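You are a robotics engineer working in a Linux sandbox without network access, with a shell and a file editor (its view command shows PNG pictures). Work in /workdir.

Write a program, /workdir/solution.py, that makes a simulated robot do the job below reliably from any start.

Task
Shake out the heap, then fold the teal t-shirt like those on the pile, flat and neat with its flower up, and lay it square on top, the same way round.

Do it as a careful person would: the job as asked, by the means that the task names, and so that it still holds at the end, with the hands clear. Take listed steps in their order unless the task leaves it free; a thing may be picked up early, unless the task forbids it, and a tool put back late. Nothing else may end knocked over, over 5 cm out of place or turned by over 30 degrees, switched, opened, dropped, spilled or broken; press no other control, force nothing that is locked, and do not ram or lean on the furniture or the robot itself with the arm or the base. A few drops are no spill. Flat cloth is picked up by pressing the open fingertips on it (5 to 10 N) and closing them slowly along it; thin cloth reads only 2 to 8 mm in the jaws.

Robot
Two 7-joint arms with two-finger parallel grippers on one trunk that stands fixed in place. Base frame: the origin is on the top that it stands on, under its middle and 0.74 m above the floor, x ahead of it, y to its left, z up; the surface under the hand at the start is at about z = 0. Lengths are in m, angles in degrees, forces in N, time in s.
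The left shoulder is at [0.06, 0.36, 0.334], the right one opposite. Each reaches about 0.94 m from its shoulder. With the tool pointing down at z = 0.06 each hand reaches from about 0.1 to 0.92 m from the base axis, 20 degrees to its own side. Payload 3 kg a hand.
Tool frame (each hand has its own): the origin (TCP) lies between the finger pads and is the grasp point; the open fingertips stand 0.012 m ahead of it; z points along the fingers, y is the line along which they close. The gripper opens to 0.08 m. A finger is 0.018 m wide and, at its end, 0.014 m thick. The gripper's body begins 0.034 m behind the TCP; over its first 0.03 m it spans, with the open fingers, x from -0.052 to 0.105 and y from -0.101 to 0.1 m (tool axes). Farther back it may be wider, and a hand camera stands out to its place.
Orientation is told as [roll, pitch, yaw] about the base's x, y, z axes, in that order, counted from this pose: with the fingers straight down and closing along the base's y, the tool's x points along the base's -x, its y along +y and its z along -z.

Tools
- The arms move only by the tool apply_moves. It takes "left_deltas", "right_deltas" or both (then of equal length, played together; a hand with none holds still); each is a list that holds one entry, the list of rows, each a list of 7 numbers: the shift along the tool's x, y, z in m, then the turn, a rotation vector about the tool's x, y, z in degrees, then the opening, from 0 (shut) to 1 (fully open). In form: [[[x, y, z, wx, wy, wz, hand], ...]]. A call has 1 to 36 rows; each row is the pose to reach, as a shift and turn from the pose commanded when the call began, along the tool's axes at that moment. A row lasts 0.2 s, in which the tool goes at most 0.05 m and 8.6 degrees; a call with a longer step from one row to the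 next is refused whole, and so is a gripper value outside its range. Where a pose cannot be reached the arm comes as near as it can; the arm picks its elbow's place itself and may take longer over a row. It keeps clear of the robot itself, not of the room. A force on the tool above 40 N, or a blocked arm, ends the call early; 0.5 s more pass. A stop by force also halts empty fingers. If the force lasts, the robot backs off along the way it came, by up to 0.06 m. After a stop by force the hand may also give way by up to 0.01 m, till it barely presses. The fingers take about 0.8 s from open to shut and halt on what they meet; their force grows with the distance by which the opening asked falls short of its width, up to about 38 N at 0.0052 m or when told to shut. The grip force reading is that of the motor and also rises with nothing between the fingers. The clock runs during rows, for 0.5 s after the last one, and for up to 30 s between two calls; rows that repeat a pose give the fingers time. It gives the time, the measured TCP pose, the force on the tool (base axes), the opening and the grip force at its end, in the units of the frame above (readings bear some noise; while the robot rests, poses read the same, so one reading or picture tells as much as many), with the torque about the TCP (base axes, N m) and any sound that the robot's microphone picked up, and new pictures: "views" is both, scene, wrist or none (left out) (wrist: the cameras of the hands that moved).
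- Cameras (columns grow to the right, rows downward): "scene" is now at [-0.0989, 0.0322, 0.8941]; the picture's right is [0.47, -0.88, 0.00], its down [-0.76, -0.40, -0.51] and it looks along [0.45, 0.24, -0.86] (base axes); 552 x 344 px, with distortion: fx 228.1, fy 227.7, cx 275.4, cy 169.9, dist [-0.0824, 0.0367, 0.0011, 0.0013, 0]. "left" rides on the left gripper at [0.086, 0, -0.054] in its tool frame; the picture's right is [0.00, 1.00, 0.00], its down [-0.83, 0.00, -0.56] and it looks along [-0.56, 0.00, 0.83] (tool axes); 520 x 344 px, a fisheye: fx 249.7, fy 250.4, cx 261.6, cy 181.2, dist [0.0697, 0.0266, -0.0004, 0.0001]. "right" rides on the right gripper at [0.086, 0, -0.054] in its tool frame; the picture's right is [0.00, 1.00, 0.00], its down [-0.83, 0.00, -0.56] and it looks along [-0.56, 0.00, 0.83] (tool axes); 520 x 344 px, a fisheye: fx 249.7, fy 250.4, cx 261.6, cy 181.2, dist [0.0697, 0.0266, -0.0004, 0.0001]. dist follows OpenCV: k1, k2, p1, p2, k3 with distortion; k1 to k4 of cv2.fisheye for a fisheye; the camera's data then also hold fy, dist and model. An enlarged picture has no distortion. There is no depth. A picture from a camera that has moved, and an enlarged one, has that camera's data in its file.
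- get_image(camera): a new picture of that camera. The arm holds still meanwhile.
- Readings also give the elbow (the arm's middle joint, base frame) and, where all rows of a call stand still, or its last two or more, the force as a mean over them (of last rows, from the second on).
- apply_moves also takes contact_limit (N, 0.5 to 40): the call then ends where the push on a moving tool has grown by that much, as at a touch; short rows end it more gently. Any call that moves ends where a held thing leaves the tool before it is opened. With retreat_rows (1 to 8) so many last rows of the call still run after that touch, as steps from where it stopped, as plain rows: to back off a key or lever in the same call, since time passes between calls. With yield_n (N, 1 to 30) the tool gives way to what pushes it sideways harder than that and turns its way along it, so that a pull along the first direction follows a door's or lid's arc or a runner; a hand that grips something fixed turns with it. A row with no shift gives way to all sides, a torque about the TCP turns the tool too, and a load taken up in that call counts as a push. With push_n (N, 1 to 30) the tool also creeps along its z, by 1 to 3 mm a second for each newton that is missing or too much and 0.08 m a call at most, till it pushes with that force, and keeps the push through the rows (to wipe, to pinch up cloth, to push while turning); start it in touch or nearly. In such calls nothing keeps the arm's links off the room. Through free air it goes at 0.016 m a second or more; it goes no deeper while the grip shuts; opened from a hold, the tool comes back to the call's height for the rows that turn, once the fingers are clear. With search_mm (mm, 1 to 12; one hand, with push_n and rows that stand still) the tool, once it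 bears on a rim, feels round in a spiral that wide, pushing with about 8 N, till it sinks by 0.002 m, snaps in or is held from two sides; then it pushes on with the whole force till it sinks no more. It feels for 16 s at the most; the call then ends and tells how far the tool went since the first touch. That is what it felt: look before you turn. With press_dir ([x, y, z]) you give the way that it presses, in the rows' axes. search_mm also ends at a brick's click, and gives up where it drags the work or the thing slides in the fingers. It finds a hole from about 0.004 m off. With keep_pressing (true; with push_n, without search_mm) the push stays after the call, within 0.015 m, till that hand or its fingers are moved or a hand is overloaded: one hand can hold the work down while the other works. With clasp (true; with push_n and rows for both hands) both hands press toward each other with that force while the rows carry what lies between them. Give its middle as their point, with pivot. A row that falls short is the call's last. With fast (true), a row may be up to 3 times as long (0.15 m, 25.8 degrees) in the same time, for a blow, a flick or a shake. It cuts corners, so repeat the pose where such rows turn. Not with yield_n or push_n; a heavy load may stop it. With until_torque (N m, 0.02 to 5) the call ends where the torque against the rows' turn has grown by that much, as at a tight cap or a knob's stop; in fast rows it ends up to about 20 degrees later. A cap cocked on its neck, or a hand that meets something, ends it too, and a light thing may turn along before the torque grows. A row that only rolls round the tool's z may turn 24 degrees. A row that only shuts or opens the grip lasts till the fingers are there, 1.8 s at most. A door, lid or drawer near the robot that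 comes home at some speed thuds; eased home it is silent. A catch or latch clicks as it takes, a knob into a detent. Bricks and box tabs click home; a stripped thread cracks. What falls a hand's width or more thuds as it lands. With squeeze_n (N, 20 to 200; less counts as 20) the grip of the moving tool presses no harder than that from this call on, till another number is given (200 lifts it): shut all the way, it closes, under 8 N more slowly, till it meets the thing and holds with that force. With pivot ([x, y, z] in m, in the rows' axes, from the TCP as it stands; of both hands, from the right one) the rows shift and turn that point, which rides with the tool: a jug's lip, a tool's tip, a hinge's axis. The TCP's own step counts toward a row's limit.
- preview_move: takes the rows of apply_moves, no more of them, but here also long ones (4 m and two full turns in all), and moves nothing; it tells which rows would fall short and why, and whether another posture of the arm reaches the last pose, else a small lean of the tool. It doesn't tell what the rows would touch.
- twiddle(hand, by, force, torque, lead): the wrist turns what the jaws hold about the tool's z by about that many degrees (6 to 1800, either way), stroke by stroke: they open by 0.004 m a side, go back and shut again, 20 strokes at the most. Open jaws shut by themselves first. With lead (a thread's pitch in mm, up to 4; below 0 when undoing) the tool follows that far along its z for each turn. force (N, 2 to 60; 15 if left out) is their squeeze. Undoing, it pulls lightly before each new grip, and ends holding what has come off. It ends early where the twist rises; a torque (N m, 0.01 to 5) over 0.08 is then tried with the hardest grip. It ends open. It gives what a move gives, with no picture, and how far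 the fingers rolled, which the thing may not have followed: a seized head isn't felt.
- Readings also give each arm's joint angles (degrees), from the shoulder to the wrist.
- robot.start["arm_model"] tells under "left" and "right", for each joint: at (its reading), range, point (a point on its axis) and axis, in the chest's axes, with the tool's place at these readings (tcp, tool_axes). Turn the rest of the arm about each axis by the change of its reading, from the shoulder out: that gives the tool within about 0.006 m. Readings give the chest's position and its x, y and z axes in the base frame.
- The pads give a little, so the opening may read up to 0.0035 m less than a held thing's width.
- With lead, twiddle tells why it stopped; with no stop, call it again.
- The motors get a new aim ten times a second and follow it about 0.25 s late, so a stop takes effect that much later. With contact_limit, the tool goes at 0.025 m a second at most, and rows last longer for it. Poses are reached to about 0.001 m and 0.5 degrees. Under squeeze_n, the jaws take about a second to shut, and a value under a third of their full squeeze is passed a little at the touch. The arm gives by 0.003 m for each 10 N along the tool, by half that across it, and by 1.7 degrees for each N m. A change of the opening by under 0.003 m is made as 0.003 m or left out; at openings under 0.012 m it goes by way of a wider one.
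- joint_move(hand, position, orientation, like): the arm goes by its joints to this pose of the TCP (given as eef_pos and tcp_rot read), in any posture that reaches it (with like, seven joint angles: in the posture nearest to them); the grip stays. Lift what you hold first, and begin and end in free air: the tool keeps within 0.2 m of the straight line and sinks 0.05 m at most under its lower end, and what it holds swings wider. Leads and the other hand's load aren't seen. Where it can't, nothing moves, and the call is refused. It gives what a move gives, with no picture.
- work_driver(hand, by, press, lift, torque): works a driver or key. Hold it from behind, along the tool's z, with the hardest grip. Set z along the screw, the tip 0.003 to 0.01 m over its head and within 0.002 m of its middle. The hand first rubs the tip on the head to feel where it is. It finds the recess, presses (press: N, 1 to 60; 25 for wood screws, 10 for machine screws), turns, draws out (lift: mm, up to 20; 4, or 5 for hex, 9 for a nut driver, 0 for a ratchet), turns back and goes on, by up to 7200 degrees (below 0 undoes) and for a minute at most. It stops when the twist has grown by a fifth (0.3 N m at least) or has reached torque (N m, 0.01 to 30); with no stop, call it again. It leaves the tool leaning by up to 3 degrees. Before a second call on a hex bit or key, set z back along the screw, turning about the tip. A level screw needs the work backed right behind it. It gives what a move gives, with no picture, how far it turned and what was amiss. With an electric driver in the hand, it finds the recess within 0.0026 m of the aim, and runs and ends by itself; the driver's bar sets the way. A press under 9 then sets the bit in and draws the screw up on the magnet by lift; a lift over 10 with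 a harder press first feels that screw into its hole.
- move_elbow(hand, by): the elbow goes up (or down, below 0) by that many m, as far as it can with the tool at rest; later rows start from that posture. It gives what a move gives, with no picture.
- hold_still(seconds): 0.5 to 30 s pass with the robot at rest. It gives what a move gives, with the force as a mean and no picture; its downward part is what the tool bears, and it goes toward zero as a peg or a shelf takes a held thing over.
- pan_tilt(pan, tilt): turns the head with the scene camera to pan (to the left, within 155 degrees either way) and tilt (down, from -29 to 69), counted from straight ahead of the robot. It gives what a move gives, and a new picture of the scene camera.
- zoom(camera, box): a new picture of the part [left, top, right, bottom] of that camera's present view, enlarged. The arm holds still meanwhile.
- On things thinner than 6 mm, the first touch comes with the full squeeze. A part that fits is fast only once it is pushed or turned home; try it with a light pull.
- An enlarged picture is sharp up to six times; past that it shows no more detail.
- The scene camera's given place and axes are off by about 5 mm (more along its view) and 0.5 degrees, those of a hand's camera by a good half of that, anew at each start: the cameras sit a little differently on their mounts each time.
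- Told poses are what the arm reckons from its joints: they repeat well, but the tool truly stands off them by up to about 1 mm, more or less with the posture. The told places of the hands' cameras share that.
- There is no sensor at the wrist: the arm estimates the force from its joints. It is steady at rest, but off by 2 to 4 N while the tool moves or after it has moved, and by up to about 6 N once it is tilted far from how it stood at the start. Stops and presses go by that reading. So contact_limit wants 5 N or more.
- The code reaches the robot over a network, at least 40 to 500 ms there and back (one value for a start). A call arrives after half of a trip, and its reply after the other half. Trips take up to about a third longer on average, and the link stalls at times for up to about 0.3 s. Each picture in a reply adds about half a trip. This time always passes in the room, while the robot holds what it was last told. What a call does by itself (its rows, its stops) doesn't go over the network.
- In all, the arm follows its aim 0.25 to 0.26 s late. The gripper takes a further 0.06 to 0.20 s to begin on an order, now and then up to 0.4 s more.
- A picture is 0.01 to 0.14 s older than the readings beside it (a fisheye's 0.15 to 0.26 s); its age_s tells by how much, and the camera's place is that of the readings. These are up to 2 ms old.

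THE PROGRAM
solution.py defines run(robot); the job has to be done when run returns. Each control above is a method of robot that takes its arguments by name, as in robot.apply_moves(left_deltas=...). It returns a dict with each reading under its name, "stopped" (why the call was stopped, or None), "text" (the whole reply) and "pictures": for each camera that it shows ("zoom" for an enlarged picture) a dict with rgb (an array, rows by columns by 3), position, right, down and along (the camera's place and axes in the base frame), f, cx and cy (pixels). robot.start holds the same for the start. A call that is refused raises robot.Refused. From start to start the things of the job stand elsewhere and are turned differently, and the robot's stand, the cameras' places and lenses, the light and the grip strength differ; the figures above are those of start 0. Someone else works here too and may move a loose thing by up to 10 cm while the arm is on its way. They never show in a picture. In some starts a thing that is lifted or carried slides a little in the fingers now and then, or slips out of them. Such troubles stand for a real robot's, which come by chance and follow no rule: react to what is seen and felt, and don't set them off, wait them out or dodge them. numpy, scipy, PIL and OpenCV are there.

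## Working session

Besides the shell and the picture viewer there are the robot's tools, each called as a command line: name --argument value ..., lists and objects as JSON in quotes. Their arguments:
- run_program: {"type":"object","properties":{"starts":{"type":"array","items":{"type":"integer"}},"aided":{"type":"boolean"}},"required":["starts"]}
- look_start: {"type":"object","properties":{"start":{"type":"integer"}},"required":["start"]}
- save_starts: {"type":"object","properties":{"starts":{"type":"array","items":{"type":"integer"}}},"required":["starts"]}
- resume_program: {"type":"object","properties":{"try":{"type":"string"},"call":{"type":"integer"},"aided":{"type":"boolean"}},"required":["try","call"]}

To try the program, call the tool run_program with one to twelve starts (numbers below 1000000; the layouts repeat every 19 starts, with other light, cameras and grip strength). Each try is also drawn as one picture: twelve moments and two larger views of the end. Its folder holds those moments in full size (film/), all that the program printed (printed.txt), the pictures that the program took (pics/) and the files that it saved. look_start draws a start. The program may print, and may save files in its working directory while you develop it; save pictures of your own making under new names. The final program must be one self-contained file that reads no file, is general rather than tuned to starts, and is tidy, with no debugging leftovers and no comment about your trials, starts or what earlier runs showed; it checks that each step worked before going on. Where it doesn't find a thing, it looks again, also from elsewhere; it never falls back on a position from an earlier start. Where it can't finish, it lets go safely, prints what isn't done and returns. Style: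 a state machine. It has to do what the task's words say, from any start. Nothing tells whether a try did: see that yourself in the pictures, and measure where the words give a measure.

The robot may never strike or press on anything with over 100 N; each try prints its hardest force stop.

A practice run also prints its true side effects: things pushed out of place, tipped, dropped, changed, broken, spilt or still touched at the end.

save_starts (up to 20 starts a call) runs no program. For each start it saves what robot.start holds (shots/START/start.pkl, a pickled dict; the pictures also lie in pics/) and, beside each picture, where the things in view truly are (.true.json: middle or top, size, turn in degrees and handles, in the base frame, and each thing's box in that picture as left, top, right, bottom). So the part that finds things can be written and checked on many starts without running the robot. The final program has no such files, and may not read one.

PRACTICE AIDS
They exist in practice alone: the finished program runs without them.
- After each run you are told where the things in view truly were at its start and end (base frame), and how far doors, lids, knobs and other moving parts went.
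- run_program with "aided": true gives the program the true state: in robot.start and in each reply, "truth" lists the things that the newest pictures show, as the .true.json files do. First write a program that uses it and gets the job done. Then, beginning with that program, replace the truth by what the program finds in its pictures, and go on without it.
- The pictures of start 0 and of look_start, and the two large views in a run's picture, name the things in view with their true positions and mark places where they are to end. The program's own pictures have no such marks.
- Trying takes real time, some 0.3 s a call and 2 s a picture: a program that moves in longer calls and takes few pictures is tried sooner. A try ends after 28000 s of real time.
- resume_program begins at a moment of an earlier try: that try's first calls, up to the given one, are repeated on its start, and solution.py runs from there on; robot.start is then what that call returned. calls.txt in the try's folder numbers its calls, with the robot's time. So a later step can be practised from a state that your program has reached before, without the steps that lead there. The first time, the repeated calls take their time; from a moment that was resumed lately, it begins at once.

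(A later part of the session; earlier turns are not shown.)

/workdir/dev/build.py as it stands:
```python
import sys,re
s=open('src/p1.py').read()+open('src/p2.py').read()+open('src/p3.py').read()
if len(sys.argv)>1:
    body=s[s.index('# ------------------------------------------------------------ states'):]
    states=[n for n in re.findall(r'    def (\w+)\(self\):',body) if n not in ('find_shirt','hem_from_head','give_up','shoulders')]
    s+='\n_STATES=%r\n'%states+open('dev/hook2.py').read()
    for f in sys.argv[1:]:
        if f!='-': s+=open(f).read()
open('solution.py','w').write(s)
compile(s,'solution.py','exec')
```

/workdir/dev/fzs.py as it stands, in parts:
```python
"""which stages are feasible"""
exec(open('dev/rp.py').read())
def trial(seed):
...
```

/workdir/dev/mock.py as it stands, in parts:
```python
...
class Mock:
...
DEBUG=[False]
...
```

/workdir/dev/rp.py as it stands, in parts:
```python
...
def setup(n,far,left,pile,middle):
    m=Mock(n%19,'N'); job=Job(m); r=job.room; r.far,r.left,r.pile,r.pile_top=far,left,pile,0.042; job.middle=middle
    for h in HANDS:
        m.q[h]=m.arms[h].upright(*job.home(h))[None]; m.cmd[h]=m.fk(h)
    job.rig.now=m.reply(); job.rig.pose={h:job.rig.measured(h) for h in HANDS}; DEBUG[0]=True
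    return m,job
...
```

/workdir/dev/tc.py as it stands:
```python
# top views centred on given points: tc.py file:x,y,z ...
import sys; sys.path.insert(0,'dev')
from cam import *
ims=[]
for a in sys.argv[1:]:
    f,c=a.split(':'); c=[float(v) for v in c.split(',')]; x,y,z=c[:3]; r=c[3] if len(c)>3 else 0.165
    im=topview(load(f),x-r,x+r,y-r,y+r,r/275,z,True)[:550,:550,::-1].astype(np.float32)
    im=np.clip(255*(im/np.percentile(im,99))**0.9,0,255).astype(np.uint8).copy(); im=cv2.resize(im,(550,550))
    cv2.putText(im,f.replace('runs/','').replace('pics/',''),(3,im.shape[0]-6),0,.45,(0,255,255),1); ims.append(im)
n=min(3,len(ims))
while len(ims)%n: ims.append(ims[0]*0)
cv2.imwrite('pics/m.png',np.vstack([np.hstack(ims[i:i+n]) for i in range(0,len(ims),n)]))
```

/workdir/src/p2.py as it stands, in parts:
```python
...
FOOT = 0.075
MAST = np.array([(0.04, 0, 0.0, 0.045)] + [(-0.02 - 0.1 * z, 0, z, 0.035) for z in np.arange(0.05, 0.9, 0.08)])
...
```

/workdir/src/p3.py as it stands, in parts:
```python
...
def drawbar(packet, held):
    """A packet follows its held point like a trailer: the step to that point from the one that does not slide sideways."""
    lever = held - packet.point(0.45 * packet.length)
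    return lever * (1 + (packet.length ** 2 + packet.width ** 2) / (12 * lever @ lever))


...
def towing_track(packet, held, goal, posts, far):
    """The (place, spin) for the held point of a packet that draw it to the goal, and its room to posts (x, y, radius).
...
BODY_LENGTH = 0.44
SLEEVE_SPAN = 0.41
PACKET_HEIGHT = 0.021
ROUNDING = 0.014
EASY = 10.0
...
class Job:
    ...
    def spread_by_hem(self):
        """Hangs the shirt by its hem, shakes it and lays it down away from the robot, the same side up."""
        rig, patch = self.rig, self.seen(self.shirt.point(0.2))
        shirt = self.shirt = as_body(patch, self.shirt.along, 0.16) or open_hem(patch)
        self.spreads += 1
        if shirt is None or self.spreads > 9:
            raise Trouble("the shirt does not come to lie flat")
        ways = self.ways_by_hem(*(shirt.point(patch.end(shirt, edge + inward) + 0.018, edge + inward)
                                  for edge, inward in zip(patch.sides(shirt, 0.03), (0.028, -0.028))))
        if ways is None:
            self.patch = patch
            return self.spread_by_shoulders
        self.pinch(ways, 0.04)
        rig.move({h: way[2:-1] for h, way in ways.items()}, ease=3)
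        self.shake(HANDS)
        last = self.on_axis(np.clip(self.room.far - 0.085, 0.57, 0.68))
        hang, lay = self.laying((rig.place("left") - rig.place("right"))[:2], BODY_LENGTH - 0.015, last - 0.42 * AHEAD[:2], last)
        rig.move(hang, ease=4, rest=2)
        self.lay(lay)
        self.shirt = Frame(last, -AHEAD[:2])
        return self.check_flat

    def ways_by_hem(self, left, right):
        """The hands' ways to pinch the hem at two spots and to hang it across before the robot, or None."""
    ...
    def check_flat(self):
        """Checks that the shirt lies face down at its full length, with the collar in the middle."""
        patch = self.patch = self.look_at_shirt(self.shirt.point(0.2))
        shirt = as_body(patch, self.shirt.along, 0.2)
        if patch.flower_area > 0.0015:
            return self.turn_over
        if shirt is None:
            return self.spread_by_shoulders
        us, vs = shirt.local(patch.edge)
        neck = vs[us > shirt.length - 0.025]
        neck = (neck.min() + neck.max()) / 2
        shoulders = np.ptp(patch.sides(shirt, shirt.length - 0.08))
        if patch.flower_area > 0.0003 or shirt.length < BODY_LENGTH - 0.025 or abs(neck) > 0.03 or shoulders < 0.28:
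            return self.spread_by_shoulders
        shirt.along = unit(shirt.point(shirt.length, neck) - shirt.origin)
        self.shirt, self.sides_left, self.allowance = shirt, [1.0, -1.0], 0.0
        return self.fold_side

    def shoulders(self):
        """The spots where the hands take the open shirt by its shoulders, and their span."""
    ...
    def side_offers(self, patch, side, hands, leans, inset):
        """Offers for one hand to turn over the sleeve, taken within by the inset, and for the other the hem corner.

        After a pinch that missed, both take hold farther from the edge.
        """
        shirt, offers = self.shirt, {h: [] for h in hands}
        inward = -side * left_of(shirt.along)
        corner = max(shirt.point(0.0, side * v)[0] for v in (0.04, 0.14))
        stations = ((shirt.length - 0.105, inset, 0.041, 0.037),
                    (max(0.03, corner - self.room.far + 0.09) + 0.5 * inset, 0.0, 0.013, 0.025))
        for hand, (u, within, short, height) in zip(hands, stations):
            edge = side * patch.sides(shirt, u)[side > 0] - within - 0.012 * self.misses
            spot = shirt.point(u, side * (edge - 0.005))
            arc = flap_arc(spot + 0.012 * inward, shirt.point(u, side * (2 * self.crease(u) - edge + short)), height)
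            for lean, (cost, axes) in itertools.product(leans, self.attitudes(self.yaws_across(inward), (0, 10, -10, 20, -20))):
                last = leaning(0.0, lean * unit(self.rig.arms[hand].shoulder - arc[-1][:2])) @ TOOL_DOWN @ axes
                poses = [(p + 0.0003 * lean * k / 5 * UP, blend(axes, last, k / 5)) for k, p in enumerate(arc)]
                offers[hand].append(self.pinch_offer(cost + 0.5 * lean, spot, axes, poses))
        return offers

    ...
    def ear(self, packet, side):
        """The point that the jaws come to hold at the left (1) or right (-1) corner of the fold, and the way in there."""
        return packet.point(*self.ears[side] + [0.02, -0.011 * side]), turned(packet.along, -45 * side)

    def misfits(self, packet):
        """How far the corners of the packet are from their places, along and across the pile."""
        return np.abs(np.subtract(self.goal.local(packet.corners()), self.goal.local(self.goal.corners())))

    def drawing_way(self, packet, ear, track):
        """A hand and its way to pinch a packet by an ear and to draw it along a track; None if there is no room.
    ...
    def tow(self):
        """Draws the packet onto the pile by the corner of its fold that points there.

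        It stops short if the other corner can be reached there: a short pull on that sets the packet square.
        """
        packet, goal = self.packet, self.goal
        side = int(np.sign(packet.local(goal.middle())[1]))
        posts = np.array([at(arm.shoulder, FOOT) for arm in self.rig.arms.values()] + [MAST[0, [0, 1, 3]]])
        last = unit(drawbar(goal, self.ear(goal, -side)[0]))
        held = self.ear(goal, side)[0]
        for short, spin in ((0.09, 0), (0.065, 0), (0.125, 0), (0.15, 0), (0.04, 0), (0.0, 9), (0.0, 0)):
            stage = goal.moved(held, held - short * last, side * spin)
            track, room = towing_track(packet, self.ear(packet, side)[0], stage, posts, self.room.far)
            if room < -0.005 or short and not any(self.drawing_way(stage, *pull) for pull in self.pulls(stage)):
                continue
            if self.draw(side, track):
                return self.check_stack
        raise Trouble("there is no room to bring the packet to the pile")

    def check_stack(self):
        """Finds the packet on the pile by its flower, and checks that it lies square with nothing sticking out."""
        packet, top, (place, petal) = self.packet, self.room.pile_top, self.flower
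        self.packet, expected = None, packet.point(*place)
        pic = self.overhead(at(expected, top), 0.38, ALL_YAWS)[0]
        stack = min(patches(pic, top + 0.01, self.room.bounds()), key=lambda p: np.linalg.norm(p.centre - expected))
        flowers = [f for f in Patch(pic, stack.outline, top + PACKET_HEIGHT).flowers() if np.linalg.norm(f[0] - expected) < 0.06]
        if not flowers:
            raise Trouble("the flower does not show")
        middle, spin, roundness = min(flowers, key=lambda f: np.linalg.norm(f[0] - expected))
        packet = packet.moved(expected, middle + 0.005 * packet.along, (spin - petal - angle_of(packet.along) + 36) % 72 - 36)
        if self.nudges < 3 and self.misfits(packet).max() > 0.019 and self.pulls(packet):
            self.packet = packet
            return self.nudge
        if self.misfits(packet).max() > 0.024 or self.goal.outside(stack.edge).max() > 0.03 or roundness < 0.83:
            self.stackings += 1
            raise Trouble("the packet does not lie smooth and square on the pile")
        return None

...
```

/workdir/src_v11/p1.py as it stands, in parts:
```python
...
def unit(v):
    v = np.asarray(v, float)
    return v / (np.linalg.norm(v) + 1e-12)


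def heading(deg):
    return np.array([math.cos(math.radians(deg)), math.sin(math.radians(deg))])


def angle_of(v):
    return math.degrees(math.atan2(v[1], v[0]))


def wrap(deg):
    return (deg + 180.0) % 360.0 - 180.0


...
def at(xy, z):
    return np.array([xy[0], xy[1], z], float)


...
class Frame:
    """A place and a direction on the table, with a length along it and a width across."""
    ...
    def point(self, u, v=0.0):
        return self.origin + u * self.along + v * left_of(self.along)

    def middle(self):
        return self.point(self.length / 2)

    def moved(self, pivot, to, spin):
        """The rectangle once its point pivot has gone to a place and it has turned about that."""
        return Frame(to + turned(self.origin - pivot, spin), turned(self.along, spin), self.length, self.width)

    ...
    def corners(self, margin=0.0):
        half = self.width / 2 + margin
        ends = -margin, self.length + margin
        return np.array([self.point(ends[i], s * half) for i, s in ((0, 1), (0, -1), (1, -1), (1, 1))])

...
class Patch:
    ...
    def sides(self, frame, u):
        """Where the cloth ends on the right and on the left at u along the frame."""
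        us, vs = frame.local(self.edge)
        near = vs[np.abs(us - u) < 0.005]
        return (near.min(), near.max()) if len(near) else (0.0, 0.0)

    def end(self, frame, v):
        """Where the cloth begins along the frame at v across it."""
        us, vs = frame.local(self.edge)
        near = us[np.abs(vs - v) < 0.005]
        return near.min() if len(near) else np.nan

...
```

View /workdir/pics/m.png

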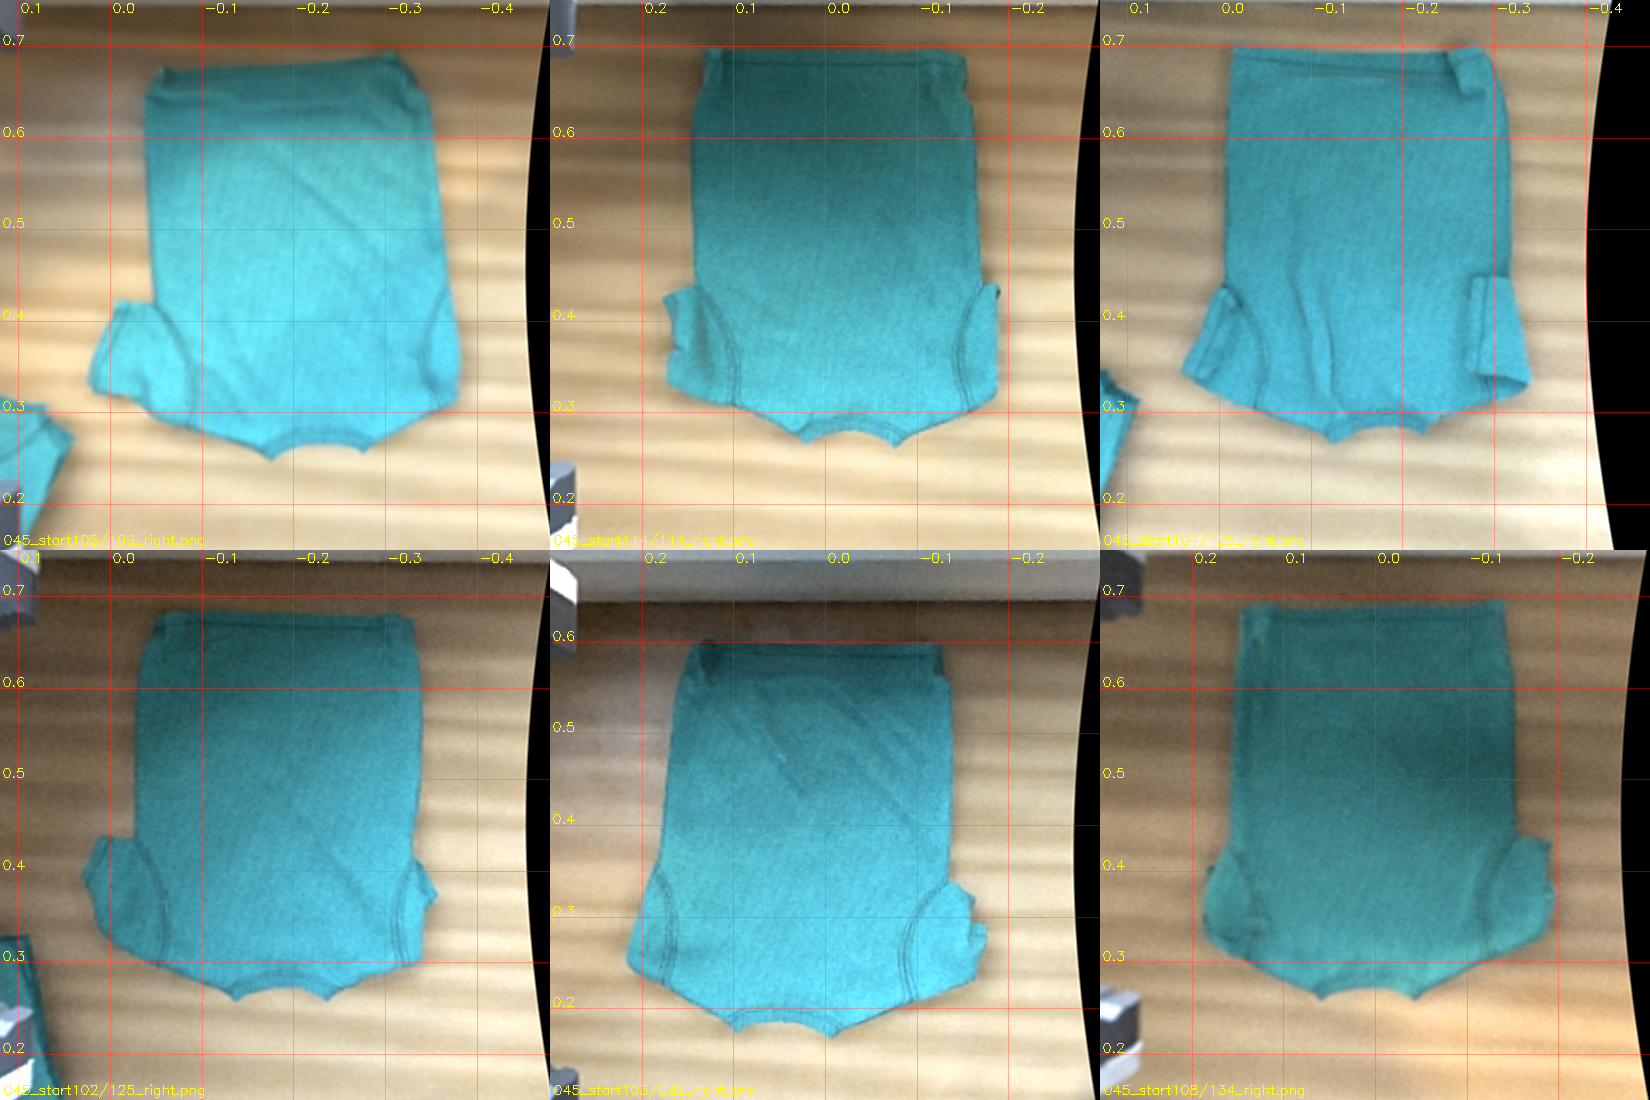

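```bash
cd /workdir && cat dev/sd.py | head -30; python3 dev/sd.py runs/04[0-4]* runs/03[6-9]* 2>/dev/null | cut -c1-120 | awk '/^runs/{r=$1} /^    [lr] u/{v=$0} /before/{b=$0} /after/{print r, substr(v,1,22), "|", substr(b,33,22), "|", substr($0,33,22)}'
```

```text
# side-fold data from logs
import sys,glob,re,ast,os; sys.path.insert(0,'dev')
from cam import load, topview
exec(open('src/p1.py').read()+open('src/p2.py').read())
def pics_of(run):
    out=[]
    for f in sorted(glob.glob(run+'/pics/*_left.png')+glob.glob(run+'/pics/*_right.png')):
        p=load(f)
        if p['along'][2]<-0.8 and p['position'][2]>0.48: out.append((f,p))
    return out
def shirt_patch(p,ymax):
    ps=patches(p,0.006,Frame(np.array([0.1,ymax-0.6]),AHEAD[:2],0.64,1.2)); return ps[0] if ps else None
def neck(p,sh):
    us,vs=sh.local(p.edge); n=vs[us>us.max()-0.015]; return (n.min()+n.max())/2
for run in sys.argv[1:]:
    L=open(run+'/log.txt').read().split('\n'); folds=[]
    for i,l in enumerate(L):
        if l.startswith('STATE fold_side'):
            blk=[]
            for m in L[i+1:]:
                if m.startswith('STATE'): break
                blk.append(m)
            pi=[ast.literal_eval(m.split('pinch',1)[1].strip()) for m in blk if m.startswith('   pinch')]; lg=[ast.literal_eval(m.split('let_go',1)[1].strip()) for m in blk if m.startswith('   let_go')]
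            w=[re.findall(r' w (0\.\d+)',m) for m in blk if ' n=12 ' in m]
            if pi and lg: folds.append((pi[0],lg[0],w[:1]))
    if not folds: continue
    s=int(run.split('start')[1]); B=s%19 in (6,7,9,10,12,14,16)
    P=[(f,shirt_patch(p,0.07 if B else 0.3)) for f,p in pics_of(run)]; P=[(f,p) for f,p in P if p and p.whole]
    k=max(i for i,(f,p) in enumerate(P) if p.area>0.118 and as_body(p,[-1,0],0.2))
    P=P[k:k+3]; sh=as_body(P[0][1],[-1,0],0.2)
runs/041_start57     l u323 v 167->  31 |   159  172  177  156  |    79   76   72   71  
runs/041_start57     r u323 v 184->  13 |   178  189  180  131  |    60   53   46   40  
runs/041_start59     l u321 v 190->   7 |   182  192  191  151  |    82   76   74   73  
runs/041_start59     r u321 v 179->  17 |   170  184  179  128  |    60   57   54   54  
runs/041_start62     l u316 v 169->  30 |   162  173  181  159  |    87   76   71   70  
runs/041_start62     r u317 v 199->  -1 |   189  203  183  133  |    74   66   62   57  
runs/041_start63     l u315 v 199->   2 |   197  205  166  158  |   114  119  116  118  
runs/041_start63     r u315 v 186->  15 |   181  188  177  155  |    87   88   94   95  
runs/041_start65     l u325 v 196->   6 |   193  200  195  154  |    78   77   74   71  
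runs/041_start65     r u326 v 183->  18 |   173  186  183  155  |    83   77   74   71  
runs/042_start66     l u322 v 165->  42 |   164  170  164  135  |    99   96   94   90  
runs/042_start66     r u323 v 168->  31 |   173  173  172  148  |    86   83   78   75  
runs/042_start67     l u325 v 162->  14 |   154  167  167  167  |    89   87   84   84  
runs/042_start67     r u325 v 227-> -18 |   208  231  173  147  |    85   85   84   86  
runs/042_start68     l u318 v 182->  21 |   189  187  180  140  |    88   84   83   84  
runs/042_start68     r u318 v 191->  16 |   183  196  177  128  |    81   80   78   76  
runs/042_start70     l u319 v 187->  16 |   176  192  181  132  |    78   78   77   77  
runs/042_start70     r u319 v 175->  39 |   183  180  185  135  |    92   93   92   92  
runs/042_start72     l u325 v 195->   5 |   190  201  176  135  |    93   92   90   90  
runs/042_start72     r u325 v 170->  29 |   171  175  177  160  |    77   80   81   81  
runs/042_start74     l u323 v 196->   6 |   191  203  180  146  |    91   92   90   87  
runs/042_start74     r u323 v 160->  42 |   158  162  167  128  |    87   94   85   86  
runs/042_start76     l u330 v 191->  11 |   184  195  190  158  |    88   87   83   82  
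runs/042_start76     r u329 v 199-> -22 |   173  203  186  160  |    69   67   64   61  
runs/042_start77     l u324 v 167->  36 |   141  172  167  149  |    84   83   82   81  
runs/042_start77     r u324 v 206->   4 |   187  212  177  116  |    93   93   90   89  
runs/042_start81     l u324 v 181->  20 |   181  186  171  151  |    81   79   78   76  
runs/042_start81     r u323 v 188->  21 |   180  193  190  146  |    87   86   85   83  
runs/044_start84     l u332 v 200->  18 |   220  221  185  152  |    94   93   91   92  
runs/044_start84     r u332 v 182->  34 |   161  181  196  164  |    87   90   89   87  
runs/044_start85     l u323 v 176->  41 |   182  181  175  117  |    97   97   91   86  
runs/044_start85     l u323 v 209->   6 |   194  202  178  148  |    87   92   97   98  
runs/044_start86     l u319 v 164->  22 |   152  169  172  163  |    93   93   94   91  
runs/044_start86     r u320 v 190->  26 |   177  195  180  132  |    98  101   99   99  
runs/044_start87     l u311 v 188->  30 |   179  194  179  113  |    90   90   89   89  
runs/044_start87     r u311 v 171->  47 |   186  176  164  120  |    83   87   88   88  
runs/044_start90     l u327 v 201-> -33 |   193  204  195  149  |    90   91   93   94  
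runs/044_start90     r u327 v 185->  34 |   186  187  188  165  |    89   91   94   96  
runs/044_start91     l u322 v 205->  10 |   216  211  178  123  |    92   91   92   92  
runs/044_start91     r u322 v 155->  57 |   146  158  149  116  |    73   74   75   76  
runs/044_start92     l u321 v 172->   4 |   162  178  182  165  |    85   82   82   80  
runs/044_start92     r u321 v 185->  37 |   169  191  188  148  |    98  104  106  107  
runs/044_start93     l u326 v 191->  26 |   174  196  179  156  |    98   97   93   93  
runs/044_start93     r u326 v 161->  49 |   156  166  171  157  |    89   98   92   89  
runs/044_start94     l u318 v 172->  45 |   173  178  184  156  |    85   83   84   83  
runs/044_start94     r u318 v 194->  29 |   187  196  180  137  |    91   93   92   92  
runs/044_start98     l u335 v 182->  32 |   195  200  178  165  |    98   98   95   94  
runs/044_start98     r u335 v 169->  38 |   185  174  169  158  |    82   84   87   87  
```

```bash
cd /workdir && for r in 045_start111 045_start118 045_start114 045_start108; do echo == $r; cat runs/$r/printed.txt | head; grep "STATE" runs/$r/log.txt | awk '{printf "%s(%s) ", $2,$5}'; echo; done; grep -A22 "STATE spread_by_hem" runs/045_start111/log.txt | grep -v TRUE | cut -c1-260
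```

```text
== 045_start111
spread_by_hem: there is no room to lay the shirt out
The shirt lies folded on the pile.
survey(0) grab(9) hang(19) take_lowest(22) pass_over(28) take_lowest(31) spread_by_corners(37) examine(44) spread_by_sleeves(50) examine(58) spread_by_hem(61) check_flat(72) turn_over(75) spread_by_hem(87) recover(94) hang(96) 
== 045_start118
examine: the hem does not come to lie open
The shirt lies folded on the pile.
survey(0) grab(15) hang(23) take_lowest(26) pass_over(32) take_lowest(35) spread_by_corners(41) examine(47) spread_by_sleeves(50) examine(59) spread_by_sleeves(62) examine(70) spread_by_sleeves(73) examine(81) recover(84) grab(88) hang(97) 
== 045_start114
spread_by_corners: a move was stopped (stopped in row 13 (right hand): the held thing left the tool; the commanded pose is now the measured one)
check_packet: the packet is not of the pile's size
The shirt lies folded on the pile.
survey(0) grab(9) hang(17) take_lowest(20) pass_over(26) take_lowest(29) spread_by_corners(35) recover(38) hang(40) take_lowest(43) pass_over(49) take_lowest(52) spread_by_corners(58) examine(64) spread_by_sleeves(67) examine(75) spread_by_hem(78) check_flat(89) fold_side(92) fold_side(106) fold_half(118) check_packet(129) recover(132) grab(136) hang(145) 
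== 045_start108
take_lowest: the lowest tip was not caught
check_stack: the packet does not lie smooth and square on the pile
The shirt lies folded on the pile.
survey(0) grab(9) hang(17) take_lowest(20) pass_over(26) take_lowest(29) recover(54) hang(56) take_lowest(59) pass_over(65) take_lowest(68) spread_by_corners(74) examine(81) spread_by_sleeves(84) examine(93) spread_by_hem(96) check_flat(106) fold_side(109) fold_side(122) fold_half(134) check_packet(144) tow(150) check_stack(157) nudge(160) check_stack(168) recover(171) grab(175) hang(189) 
STATE spread_by_hem after call 61 wall 908
   pinch {'left': [[0.513, -0.047, 0.012], 5.899, [0.0, 0.0, -1.0]], 'right': [[0.539, -0.305, 0.012], 5.899, [0.0, 0.0, -1.0]]}
#62 apply n=7 t=123.7 w=911 | l 0.511 -0.047 0.076 F -0.6 0.4 -1.3 w 0.0398 q 22 34 20 113 -19 36 60 | r 0.537 -0.305 0.079 F 0.2 0.0 0.8 w 0.0399 q -3 17 8 141 -7 22 6
#63 apply n=3 t=124.9 w=915 | l 0.512 -0.047 0.015 F 0.3 0.8 0.6 w 0.0396 q 25 42 16 111 -22 31 62 | r 0.538 -0.305 0.017 F -1.5 0.7 1.0 w 0.0399 q -0 28 5 138 -10 14 8
#64 apply n=14 t=129.5 w=954 | l 0.511 -0.049 0.015 F -1.1 -3.2 8.6 w 0.0036 q 25 42 16 111 -22 30 62 | r 0.538 -0.304 0.015 F -0.9 2.1 8.0 w 0.0037 q -0 28 5 138 -10 14 8
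#65 apply n=14 t=132.9 w=986 | l 0.451 -0.046 0.536 F -0.7 -2.5 -1.9 w 0.0036 q 21 3 26 85 -2 93 47 | r 0.449 -0.303 0.536 F 0.4 2.1 -0.7 w 0.0037 q -4 -29 9 117 4 92 4
#66 apply n=8 t=135.0 w=1004 | l 0.451 -0.045 0.536 F -1.9 -1.4 -3.6 w 0.0036 q 21 3 26 85 -2 93 47 | r 0.449 -0.304 0.537 F -0.9 3.2 0.8 w 0.0037 q -4 -29 8 117 4 92 4
#67 move_ n=0 t=135.9 w=1011 | l 0.451 -0.046 0.536 F -2.0 -1.3 -3.6 w 0.0036 q 21 3 26 85 -2 93 47 !! left hand out of reach, approached as far as the arm can: row 1
#68 apply n=10 t=138.9 w=1050 | l 0.236 -0.046 0.454 F 1.7 -1.9 -1.9 w 0.0036 q 29 -25 31 122 13 80 55 | r 0.234 -0.303 0.454 F 0.2 1.3 1.4 w 0.0037 q -2 -47 2 140 15 120 2
#69 apply n=18 t=143.1 w=1104 | l 0.654 -0.043 0.021 F -2.1 -1.3 -2.5 w 0.0036 q 34 51 -1 95 -44 18 74 | r 0.654 -0.305 0.030 F -1.6 2.0 -0.2 w 0.0037 q -6 37 13 117 92 14 -86
   let_go {'left': [[0.655, -0.044, 0.025], -0.0, [0.423, -0.0, -0.906]], 'right': [[0.655, -0.303, 0.033], 5.533, [0.41, 0.394, -0.823]]}
#70 apply n=1 t=144.3 w=1114 | l 0.654 -0.042 0.021 F -1.9 0.3 -0.3 w 0.0394 q 34 51 -1 95 -44 18 74 | r 0.654 -0.305 0.030 F -0.5 -0.5 0.7 w 0.0398 q -6 37 13 117 93 14 -87
#71 apply n=4 t=145.7 w=1117 | l 0.625 -0.043 0.084 F 0.2 -1.3 -1.7 w 0.0394 q 35 40 -0 105 -44 20 74 | r 0.595 -0.333 0.088 F -1.6 1.4 1.1 w 0.0398 q -9 22 13 132 92 17 -86
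#72 apply n=8 t=148.4 w=1120 | l 0.421 0.287 0.359 F -1.5 1.2 -2.6 w 0.0796 q 12 -33 0 147 -0 67 12 | r 0.417 -0.534 0.357 F 1.0 -0.6 -0.3 w 0.0797 q -28 -28 2 143 1 65 -27
STATE check_flat after call 72 wall 1120
#73 apply n=9 t=150.8 w=1123 | r 0.455 -0.114 0.434 F -0.5 0.2 -0.2 w 0.0797 q 2 -11 34 113 -12 89 -53
   PILE [[[0.233, 0.139, 0.031], -97.0], [[0.243, 0.136, 0.01], -99.0]]
#75 apply n=9 t=153.7 w=1127 | r 0.417 -0.534 0.357 F 0.6 0.7 1.1 w 0.0797 q -28 -27 2 142 1 65 -26
   as_body Frame([0.681, -0.171] -180deg 0.432x0.309) flower 40.418 area 0.131
STATE turn_over after call 75 wall 1127
   pinch {'left': [[0.329, -0.017, 0.012], -30.0, [0.0, 0.0, -1.0]], 'right': [[0.326, -0.326, 0.015], 0.0, [-0.5, 0.0, -0.866]]}
#76 apply n=7 t=156.1 w=1130 | l 0.328 -0.014 0.078 F -1.8 -1.2 -1.7 w 0.0394 q 33 16 19 144 -15 22 35 | r 0.360 -0.326 0.072 F -1.1 -2.0 0.8 w 0.0398 q -16 9 20 153 -1 48 6
--
STATE spread_by_hem after call 87 wall 1385
   pinch {'left': [[0.347, -0.072, 0.015], 75.063, [-0.166, -0.621, -0.766]], 'right': [[0.547, -0.072, 0.014], 150.063, [-0.296, 0.171, -0.94]]}
#88 apply n=13 t=192.1 w=1390 | l 0.358 -0.027 0.066 F -1.2 -1.0 -2.6 w 0.0399 q 19 24 30 138 90 23 33 | r 0.568 -0.082 0.082 F 0.1 0.2 -0.8 w 0.0399 q 10 33 15 111 10 49 -134
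#89 apply n=3 t=193.5 w=1396 | l 0.348 -0.064 0.020 F -0.7 -0.9 -1.3 w 0.0399 q 23 35 30 130 98 18 25 | r 0.550 -0.071 0.024 F -0.2 -0.6 1.5 w 0.0399 q 12 39 16 112 10 42 -133
#90 apply n=14 t=198.3 w=1438 | l 0.349 -0.072 0.017 F 1.7 1.4 9.5 w 0.0039 q 24 36 30 128 98 17 25 | r 0.548 -0.070 0.017 F -3.1 -2.7 8.2 w 0.0043 q 12 40 16 112 9 41 -133
#91 apply n=18 t=202.5 w=1486 | l 0.450 -0.077 0.535 F -0.9 -1.4 -1.4 w 0.0037 q 25 8 25 80 -3 94 35 | r 0.450 -0.277 0.536 F -1.7 1.2 1.1 w 0.0041 q -11 -29 16 116 8 92 -56
#92 apply n=8 t=204.7 w=1505 | l 0.450 -0.077 0.535 F -1.7 -1.7 -2.8 w 0.0037 q 25 8 25 80 -3 94 35 | r 0.449 -0.277 0.536 F 0.3 0.2 -1.0 w 0.0041 q -11 -29 17 116 8 92 -56
#93 move_ n=0 t=205.6 w=1511 | l 0.449 -0.077 0.535 F -1.5 -2.0 -2.6 w 0.0037 q 26 8 25 80 -3 94 35 !! left hand out of reach, approached as far as the arm can: row 1
#94 move_ n=0 t=206.4 w=1516 | r 0.449 -0.277 0.536 F 0.4 0.1 -0.9 w 0.0041 q -11 -29 17 116 8 92 -56 !! right hand out of reach, approached as far as the arm can: row 1
PRINT spread_by_hem: there is no room to lay the shirt out
STATE recover after call 94 wall 1517
#95 apply n=1 t=208.8 w=1534 | r 0.449 -0.277 0.536 F 0.0 -1.3 -1.0 w 0.0301 q -11 -29 17 116 8 92 -56
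#96 apply n=6 t=211.2 w=1551 | r 0.421 -0.537 0.354 F 1.5 -0.9 0.8 w 0.0797 q -33 -27 6 142 4 65 -29
STATE hang after call 96 wall 1551
#97 apply n=7 t=213.3 w=1566 | l 0.450 -0.178 0.654 F -1.8 -1.2 -2.4 w 0.0036 q 32 14 29 61 -9 82 28
#98 apply n=8 t=215.8 w=1584 | l 0.450 -0.177 0.654 F 0.0 0.8 -2.0 w 0.0036 q 31 14 29 62 -9 82 28
DEV STOP
PRINT The shirt lies folded on the pile.
```

```bash
cd /workdir && for r in runs/044_* runs/045_*; do echo -n "${r#runs/} "; grep "^STATE" $r/log.txt | awk '{printf "%s ", $2}' | sed 's/spread_by_/by_/g; s/take_lowest/low/g; s/pass_over/pass/g; s/survey grab hang//; s/check_/c_/g'; echo; done; ls runs/045_start111/pics | tail -12; ls runs/045_start118/pics | tail -22
```

```text
044_start84  low pass low by_corners examine by_sleeves examine by_hem c_flat fold_side fold_side fold_half c_packet tow c_stack 
044_start85  low pass low by_corners examine by_sleeves examine by_hem c_flat turn_over by_hem c_flat fold_side fold_side fold_half c_packet recover grab hang 
044_start86  low pass low by_corners examine by_hem c_flat turn_over by_hem c_flat fold_side fold_side fold_half c_packet tow c_stack recover grab recover grab recover grab recover grab recover grab 
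044_start87  low pass low by_corners examine by_sleeves examine by_hem c_flat fold_side fold_side fold_half c_packet tow c_stack recover grab hang 
044_start88  low pass low by_corners examine by_sleeves examine by_sleeves by_sleeves recover hang 
044_start90  low pass low by_corners examine by_sleeves examine by_hem recover hang low pass low by_corners examine by_sleeves examine by_sleeves examine by_sleeves examine by_hem c_flat turn_over by_hem c_flat fold_side fold_side fold_half c_packet tow c_stack recover grab hang 
044_start91  low pass low by_corners examine by_sleeves examine by_hem c_flat fold_side fold_side fold_half c_packet recover grab hang 
044_start92  low pass low by_corners examine by_sleeves examine by_hem c_flat turn_over by_hem c_flat fold_side fold_side fold_half c_packet recover grab hang 
044_start93  low pass low by_corners examine by_sleeves examine by_hem c_flat fold_side fold_side fold_half c_packet tow c_stack nudge c_stack 
044_start94  low pass low by_corners examine by_sleeves examine by_hem c_flat fold_side fold_side fold_half c_packet tow c_stack recover grab hang 
044_start96  low pass low by_corners examine by_sleeves recover hang low pass low pass low recover hang 
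044_start98  low pass low by_corners examine by_hem c_flat fold_side fold_side fold_side recover grab hang low pass low by_corners examine by_sleeves examine by_hem by_hem c_flat turn_over by_hem c_flat fold_side fold_side fold_half c_packet tow c_stack recover grab hang 
045_start100  low pass low by_corners examine by_sleeves examine by_hem c_flat fold_side fold_side fold_half c_packet tow c_stack nudge c_stack recover grab hang 
045_start101  low pass low by_corners examine by_sleeves examine by_hem c_flat turn_over by_hem c_flat fold_side fold_side fold_half c_packet tow c_stack nudge c_stack nudge c_stack recover grab hang 
045_start102  low pass low by_corners examine by_sleeves examine by_hem c_flat turn_over by_hem c_flat fold_side fold_side fold_half c_packet tow c_stack nudge c_stack recover grab hang 
045_start103  low pass low by_corners examine by_hem c_flat fold_side fold_side fold_half c_packet tow c_stack nudge c_stack recover grab hang 
045_start104  low pass low by_corners examine by_sleeves examine by_hem c_flat turn_over by_hem c_flat fold_side fold_side fold_half c_packet recover grab hang 
045_start105  low pass low by_corners examine by_hem c_flat turn_over by_hem c_flat fold_side fold_side fold_half c_packet recover grab hang 
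045_start108  low pass low recover hang low pass low by_corners examine by_sleeves examine by_hem c_flat fold_side fold_side fold_half c_packet tow c_stack nudge c_stack recover grab hang 
045_start110  low pass low by_corners examine by_sleeves examine by_hem c_flat fold_side fold_side fold_half c_packet tow c_stack nudge c_stack recover grab hang 
045_start111  low pass low by_corners examine by_sleeves examine by_hem c_flat turn_over by_hem recover hang 
045_start114  low pass low by_corners recover hang low pass low by_corners examine by_sleeves examine by_hem c_flat fold_side fold_side fold_half c_packet recover grab hang 
045_start116  low pass low by_corners examine by_sleeves examine by_sleeves examine by_hem c_flat turn_over by_hem c_flat fold_side fold_side fold_half c_packet tow c_stack nudge c_stack 
045_start118  low pass low by_corners examine by_sleeves examine by_sleeves examine by_sleeves examine recover grab hang 
060_right.json
060_right.png
075_right.json
075_right.png
092_right.json
092_right.png
108_right.json
108_right.png
123_scene.json
123_scene.png
124_scene.json
124_scene.png
048_zoom.json
048_zoom.png
061_right.json
061_right.png
077_right.json
077_right.png
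092_right.json
092_right.png
106_right.json
106_right.png
111_left.json
111_left.png
113_scene.json
113_scene.png
115_right.json
115_right.png
118_left.json
118_left.png
126_scene.json
126_scene.png
127_scene.json
127_scene.png
```

```bash
cd /workdir && python3 dev/tc.py runs/045_start111/pics/108_right.png:0.45,-0.2,0.006,0.33 runs/045_start118/pics/061_right.png:0.45,0,0.006,0.33 runs/045_start118/pics/077_right.png:0.45,0,0.006,0.33 runs/045_start118/pics/092_right.png:0.45,0,0.006,0.33 runs/045_start118/pics/106_right.png:0.45,0,0.006,0.33 runs/045_start111/pics/092_right.png:0.45,-0.2,0.006,0.33; grep -A3 "STATE examine" runs/045_start118/log.txt | head -0; grep "as_body\|open_hem\|   pinch" runs/045_start118/log.txt | cut -c1-200; grep -B6 "STATE spread_by_hem after call 87" runs/045_start111/log.txt | cut -c1-200
```

```text
   open_hem [None, None]
   pinch {'left': [[0.234, 0.188, 0.015], 0.0, [-0.5, 0.0, -0.866]], 'right': [[0.354, -0.035, 0.013], -30.0, [-0.15, 0.087, -0.985]]}
   open_hem [None, None]
   pinch {'left': [[0.217, 0.135, 0.015], 0.0, [-0.5, 0.0, -0.866]], 'right': [[0.426, -0.141, 0.013], 0.0, [-0.174, 0.0, -0.985]]}
   open_hem [None, None]
   pinch {'left': [[0.2, 0.182, 0.015], 0.0, [-0.5, 0.0, -0.866]], 'right': [[0.267, -0.076, 0.014], 0.0, [-0.342, 0.0, -0.94]]}
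   open_hem [None, None]
   pinch {'left': [[0.291, -0.045, 0.012], 0.0, [0.0, 0.0, -1.0]]}
#83 apply n=12 t=181.3 w=1375 | l 0.420 0.289 0.358 F 0.2 0.0 -1.3 w 0.0801 q 2 -34 8 147 5 66 7 | r 0.419 -0.533 0.357 F -1.3 0.4 0.9 w 0.0801 q -60 -32 30 142 17 68 -40
#84 joint n=0 t=183.0 w=1377 | r 0.420 -0.533 0.360 F -0.1 -2.2 0.5 w 0.0801 q -26 -27 0 142 0 65 -26
#85 apply n=7 t=185.3 w=1380 | r 0.470 -0.153 0.439 F -0.3 -2.2 0.3 w 0.0801 q -4 -4 30 105 0 101 -5
#86 TRUE {"corners":[[0.284,-0.084,0.019],[0.243,-0.355,0.011],[0.586,-0.353,0.009],[0.575,-0.061,0.013]],"top_z":0.039,"own_corners":[[0.308,-0.099,0.002],[0.58,-0.066,0.004],[0.561,-0.312,0.014],[0.
   PILE [[[0.233, 0.139, 0.031], -97.0], [[0.243, 0.136, 0.01], -99.0]]
#87 apply n=7 t=188.3 w=1385 | r 0.421 -0.533 0.360 F -0.5 -1.3 1.0 w 0.0801 q -25 -27 -1 142 -0 65 -26
STATE spread_by_hem after call 87 wall 1385
```

View /workdir/pics/m.png

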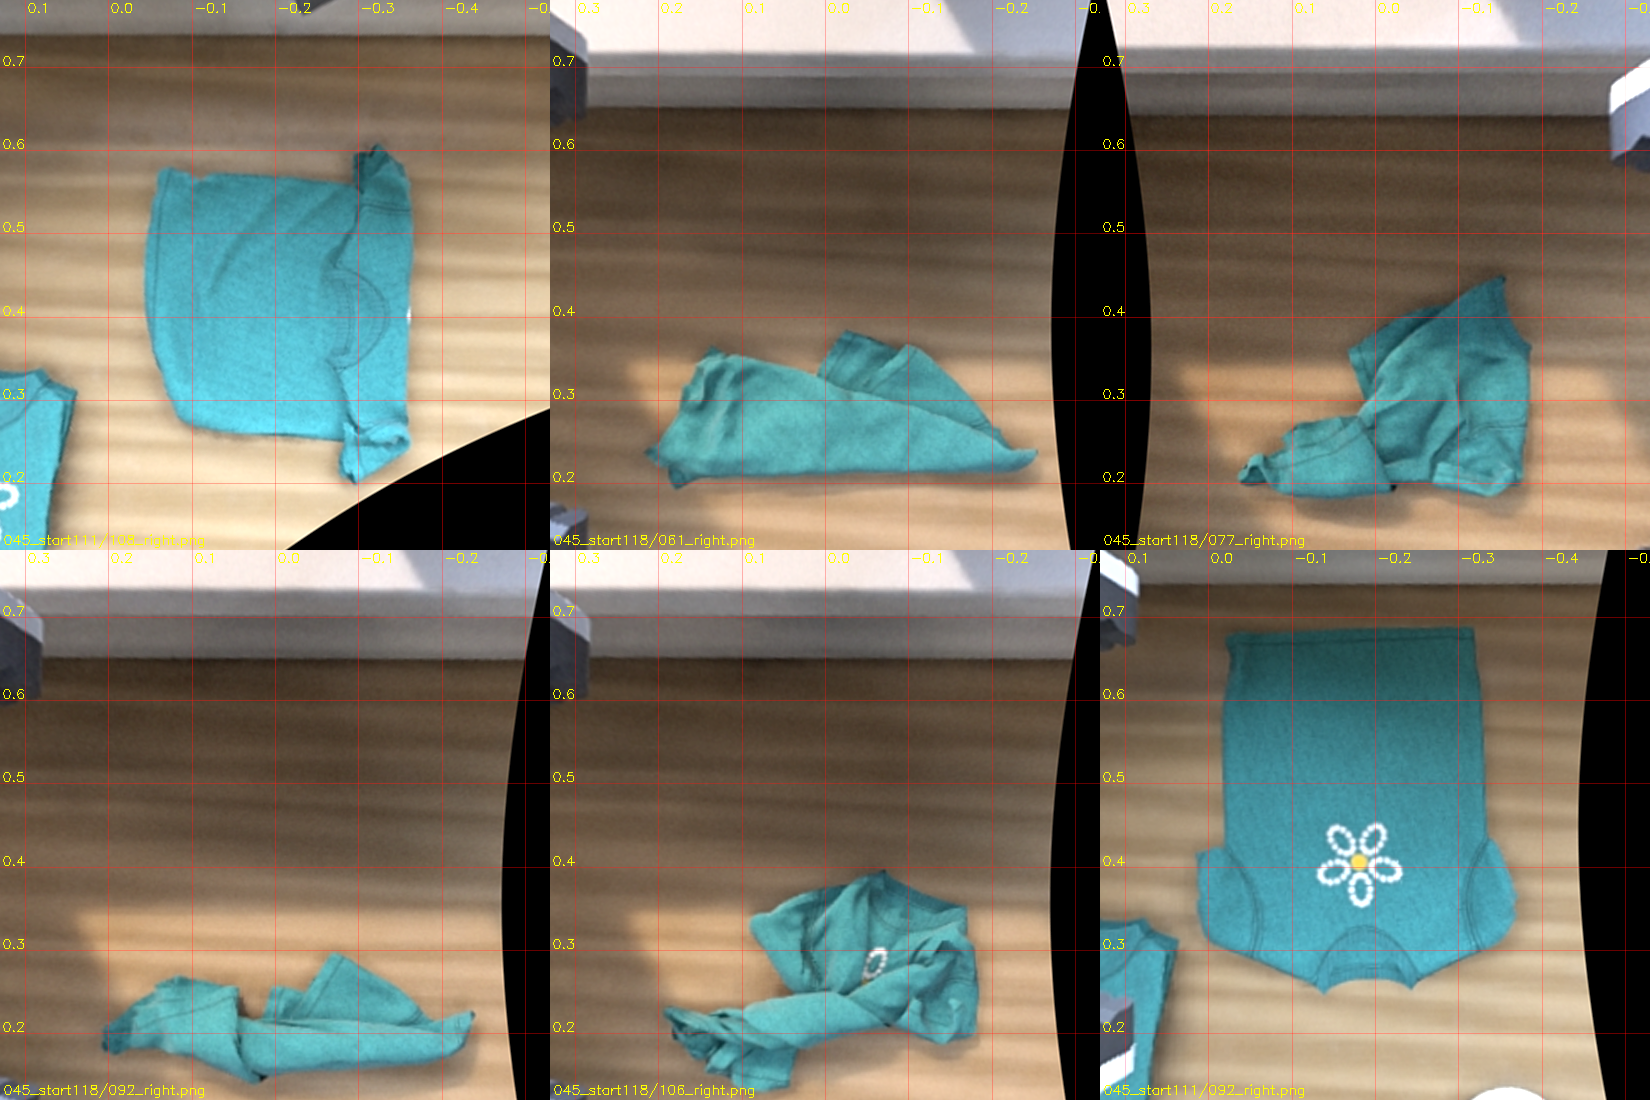

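```bash
cd /workdir && cp -r src src_v12 && python3 - <<'EOF'
import re
p='src/p3.py'; s=open(p).read()
s=s.replace("for short, spin in ((0.09, 0), (0.065, 0), (0.125, 0), (0.15, 0), (0.04, 0), (0.0, 9), (0.0, 0)):",
 "for short, spin in ((0.04, 0), (0.055, 0), (0.07, 0), (0.09, 0), (0.125, 0), (0.025, 0), (0.0, 9), (0.0, 0)):")
s=s.replace("""        ways = self.ways_by_hem(*(shirt.point(patch.end(shirt, edge + inward) + 0.018, edge + inward)
                                  for edge, inward in zip(patch.sides(shirt, 0.03), (0.028, -0.028))))
""","""        edges = np.array(patch.sides(shirt, 0.07))
        across = np.clip(patch.sides(shirt, 0.03), edges - 0.012, edges + 0.012) + [0.028, -0.028]
        ways = self.ways_by_hem(*(shirt.point(patch.end(shirt, v) + 0.018, v) for v in across))
""")
s=s.replace("""        \"\"\"Checks that the shirt lies face down at its full length, with the collar in the middle.\"\"\"""",
"""        \"\"\"Checks that the shirt lies face down at its full length, with the collar in the middle and the sleeves out.\"\"\"""")
s=s.replace("""        self.shirt, self.sides_left, self.allowance = shirt, [1.0, -1.0], 0.0
        return self.fold_side
""","""        self.shirt, self.sides_left, self.allowance = shirt, [1.0, -1.0], 0.0
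        tucked = np.abs(patch.sides(shirt, shirt.length - SLEEVE_DROP)).min() < 0.158
        return self.spread_by_hem if tucked and self.spreads < 7 else self.fold_side
""")
s=s.replace("stations = ((shirt.length - 0.105, inset, 0.041, 0.037),","stations = ((shirt.length - SLEEVE_DROP, inset, 0.041, 0.037),")
s=s.replace("SLEEVE_SPAN = 0.41\n","SLEEVE_SPAN = 0.41\nSLEEVE_DROP = 0.105\n")
s=s.replace("self.misfits(packet).max() > 0.024 or","self.misfits(packet).max() > 0.021 or")
open(p,'w').write(s)
EOF
cat > dev/pt.py <<'EOF'
"""plot tow tracks"""
exec(open('dev/rp.py').read())
ims=[]
for n in map(int,sys.argv[2:]):
    m=Mock(n,'N'); pile=Frame(m.pile.point(-0.005),m.pile.along,0.222,0.182)
    m,job=setup(n,m.far,m.left,pile,min(0,pile.corners()[:,1].min()-.215)); DEBUG[0]=False
    x=np.clip(job.room.far-0.085,.57,.68)-0.265
    p=packet=job.packet=Frame(np.array([x,job.middle]),heading(0),0.222,0.188)
    job.ears={s:np.array([0.006,s*0.086]) for s in (1,-1)}
    goal=job.goal=p.moved(p.middle(),pile.middle()+0.005*pile.along,wrap(angle_of(pile.along)-angle_of(p.along)))
    self=job; side=1; short=float(sys.argv[1])
    posts = np.array([at(arm.shoulder, FOOT) for arm in self.rig.arms.values()] + [MAST[0, [0, 1, 3]]])
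    last = unit(drawbar(goal, self.ear(goal, -side)[0])); held = self.ear(goal, side)[0]
    stage = goal.moved(held, held - short * last, 0)
    h0=self.ear(packet, side)[0]
    track, room = towing_track(packet, h0, stage, posts, self.room.far)
    hand,way=self.drawing_way(packet,side,track)
    im=np.full((640,900,3),255,np.uint8); y0=pile.middle()[1]+0.25
    P=lambda q:(int((y0-q[1])*1000),int((0.64-q[0])*1000))
    cv2.fillPoly(im,[np.array([P(c) for c in pile.corners()])],(200,200,150))
    for q in posts: cv2.circle(im,P(q),int(q[2]*1000),(0,0,0),1)
    cv2.circle(im,P((0.517 if m.far>0.7 else 0.417,0.684 if m.left>0.7 else 0.384)),90,(200,0,200),1)
    for (q,s),w in zip(track,way[3:]):
        f=packet.moved(h0,q,s); cv2.polylines(im,[np.array([P(c) for c in f.corners()])],True,(150,150,150),1)
        cv2.circle(im,P(q),3,(0,0,255),-1); cv2.putText(im,'%d'%(w[0][2]*1000),P(q),0,.5,(0,0,255),1); cv2.circle(im,P(job.ear(f,-1)[0]),3,(255,0,0),-1)
    cv2.putText(im,'layout %d'%n,(5,20),0,.7,(0,0,0),1); ims.append(im)
cv2.imwrite('pics/m.png',np.vstack([np.hstack(ims[i:i+2]) for i in range(0,len(ims),2)]))
EOF
python3 dev/build.py && python3 dev/pt.py 0.04 5 7 2 10 0 8
```

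```text
(no output)
```

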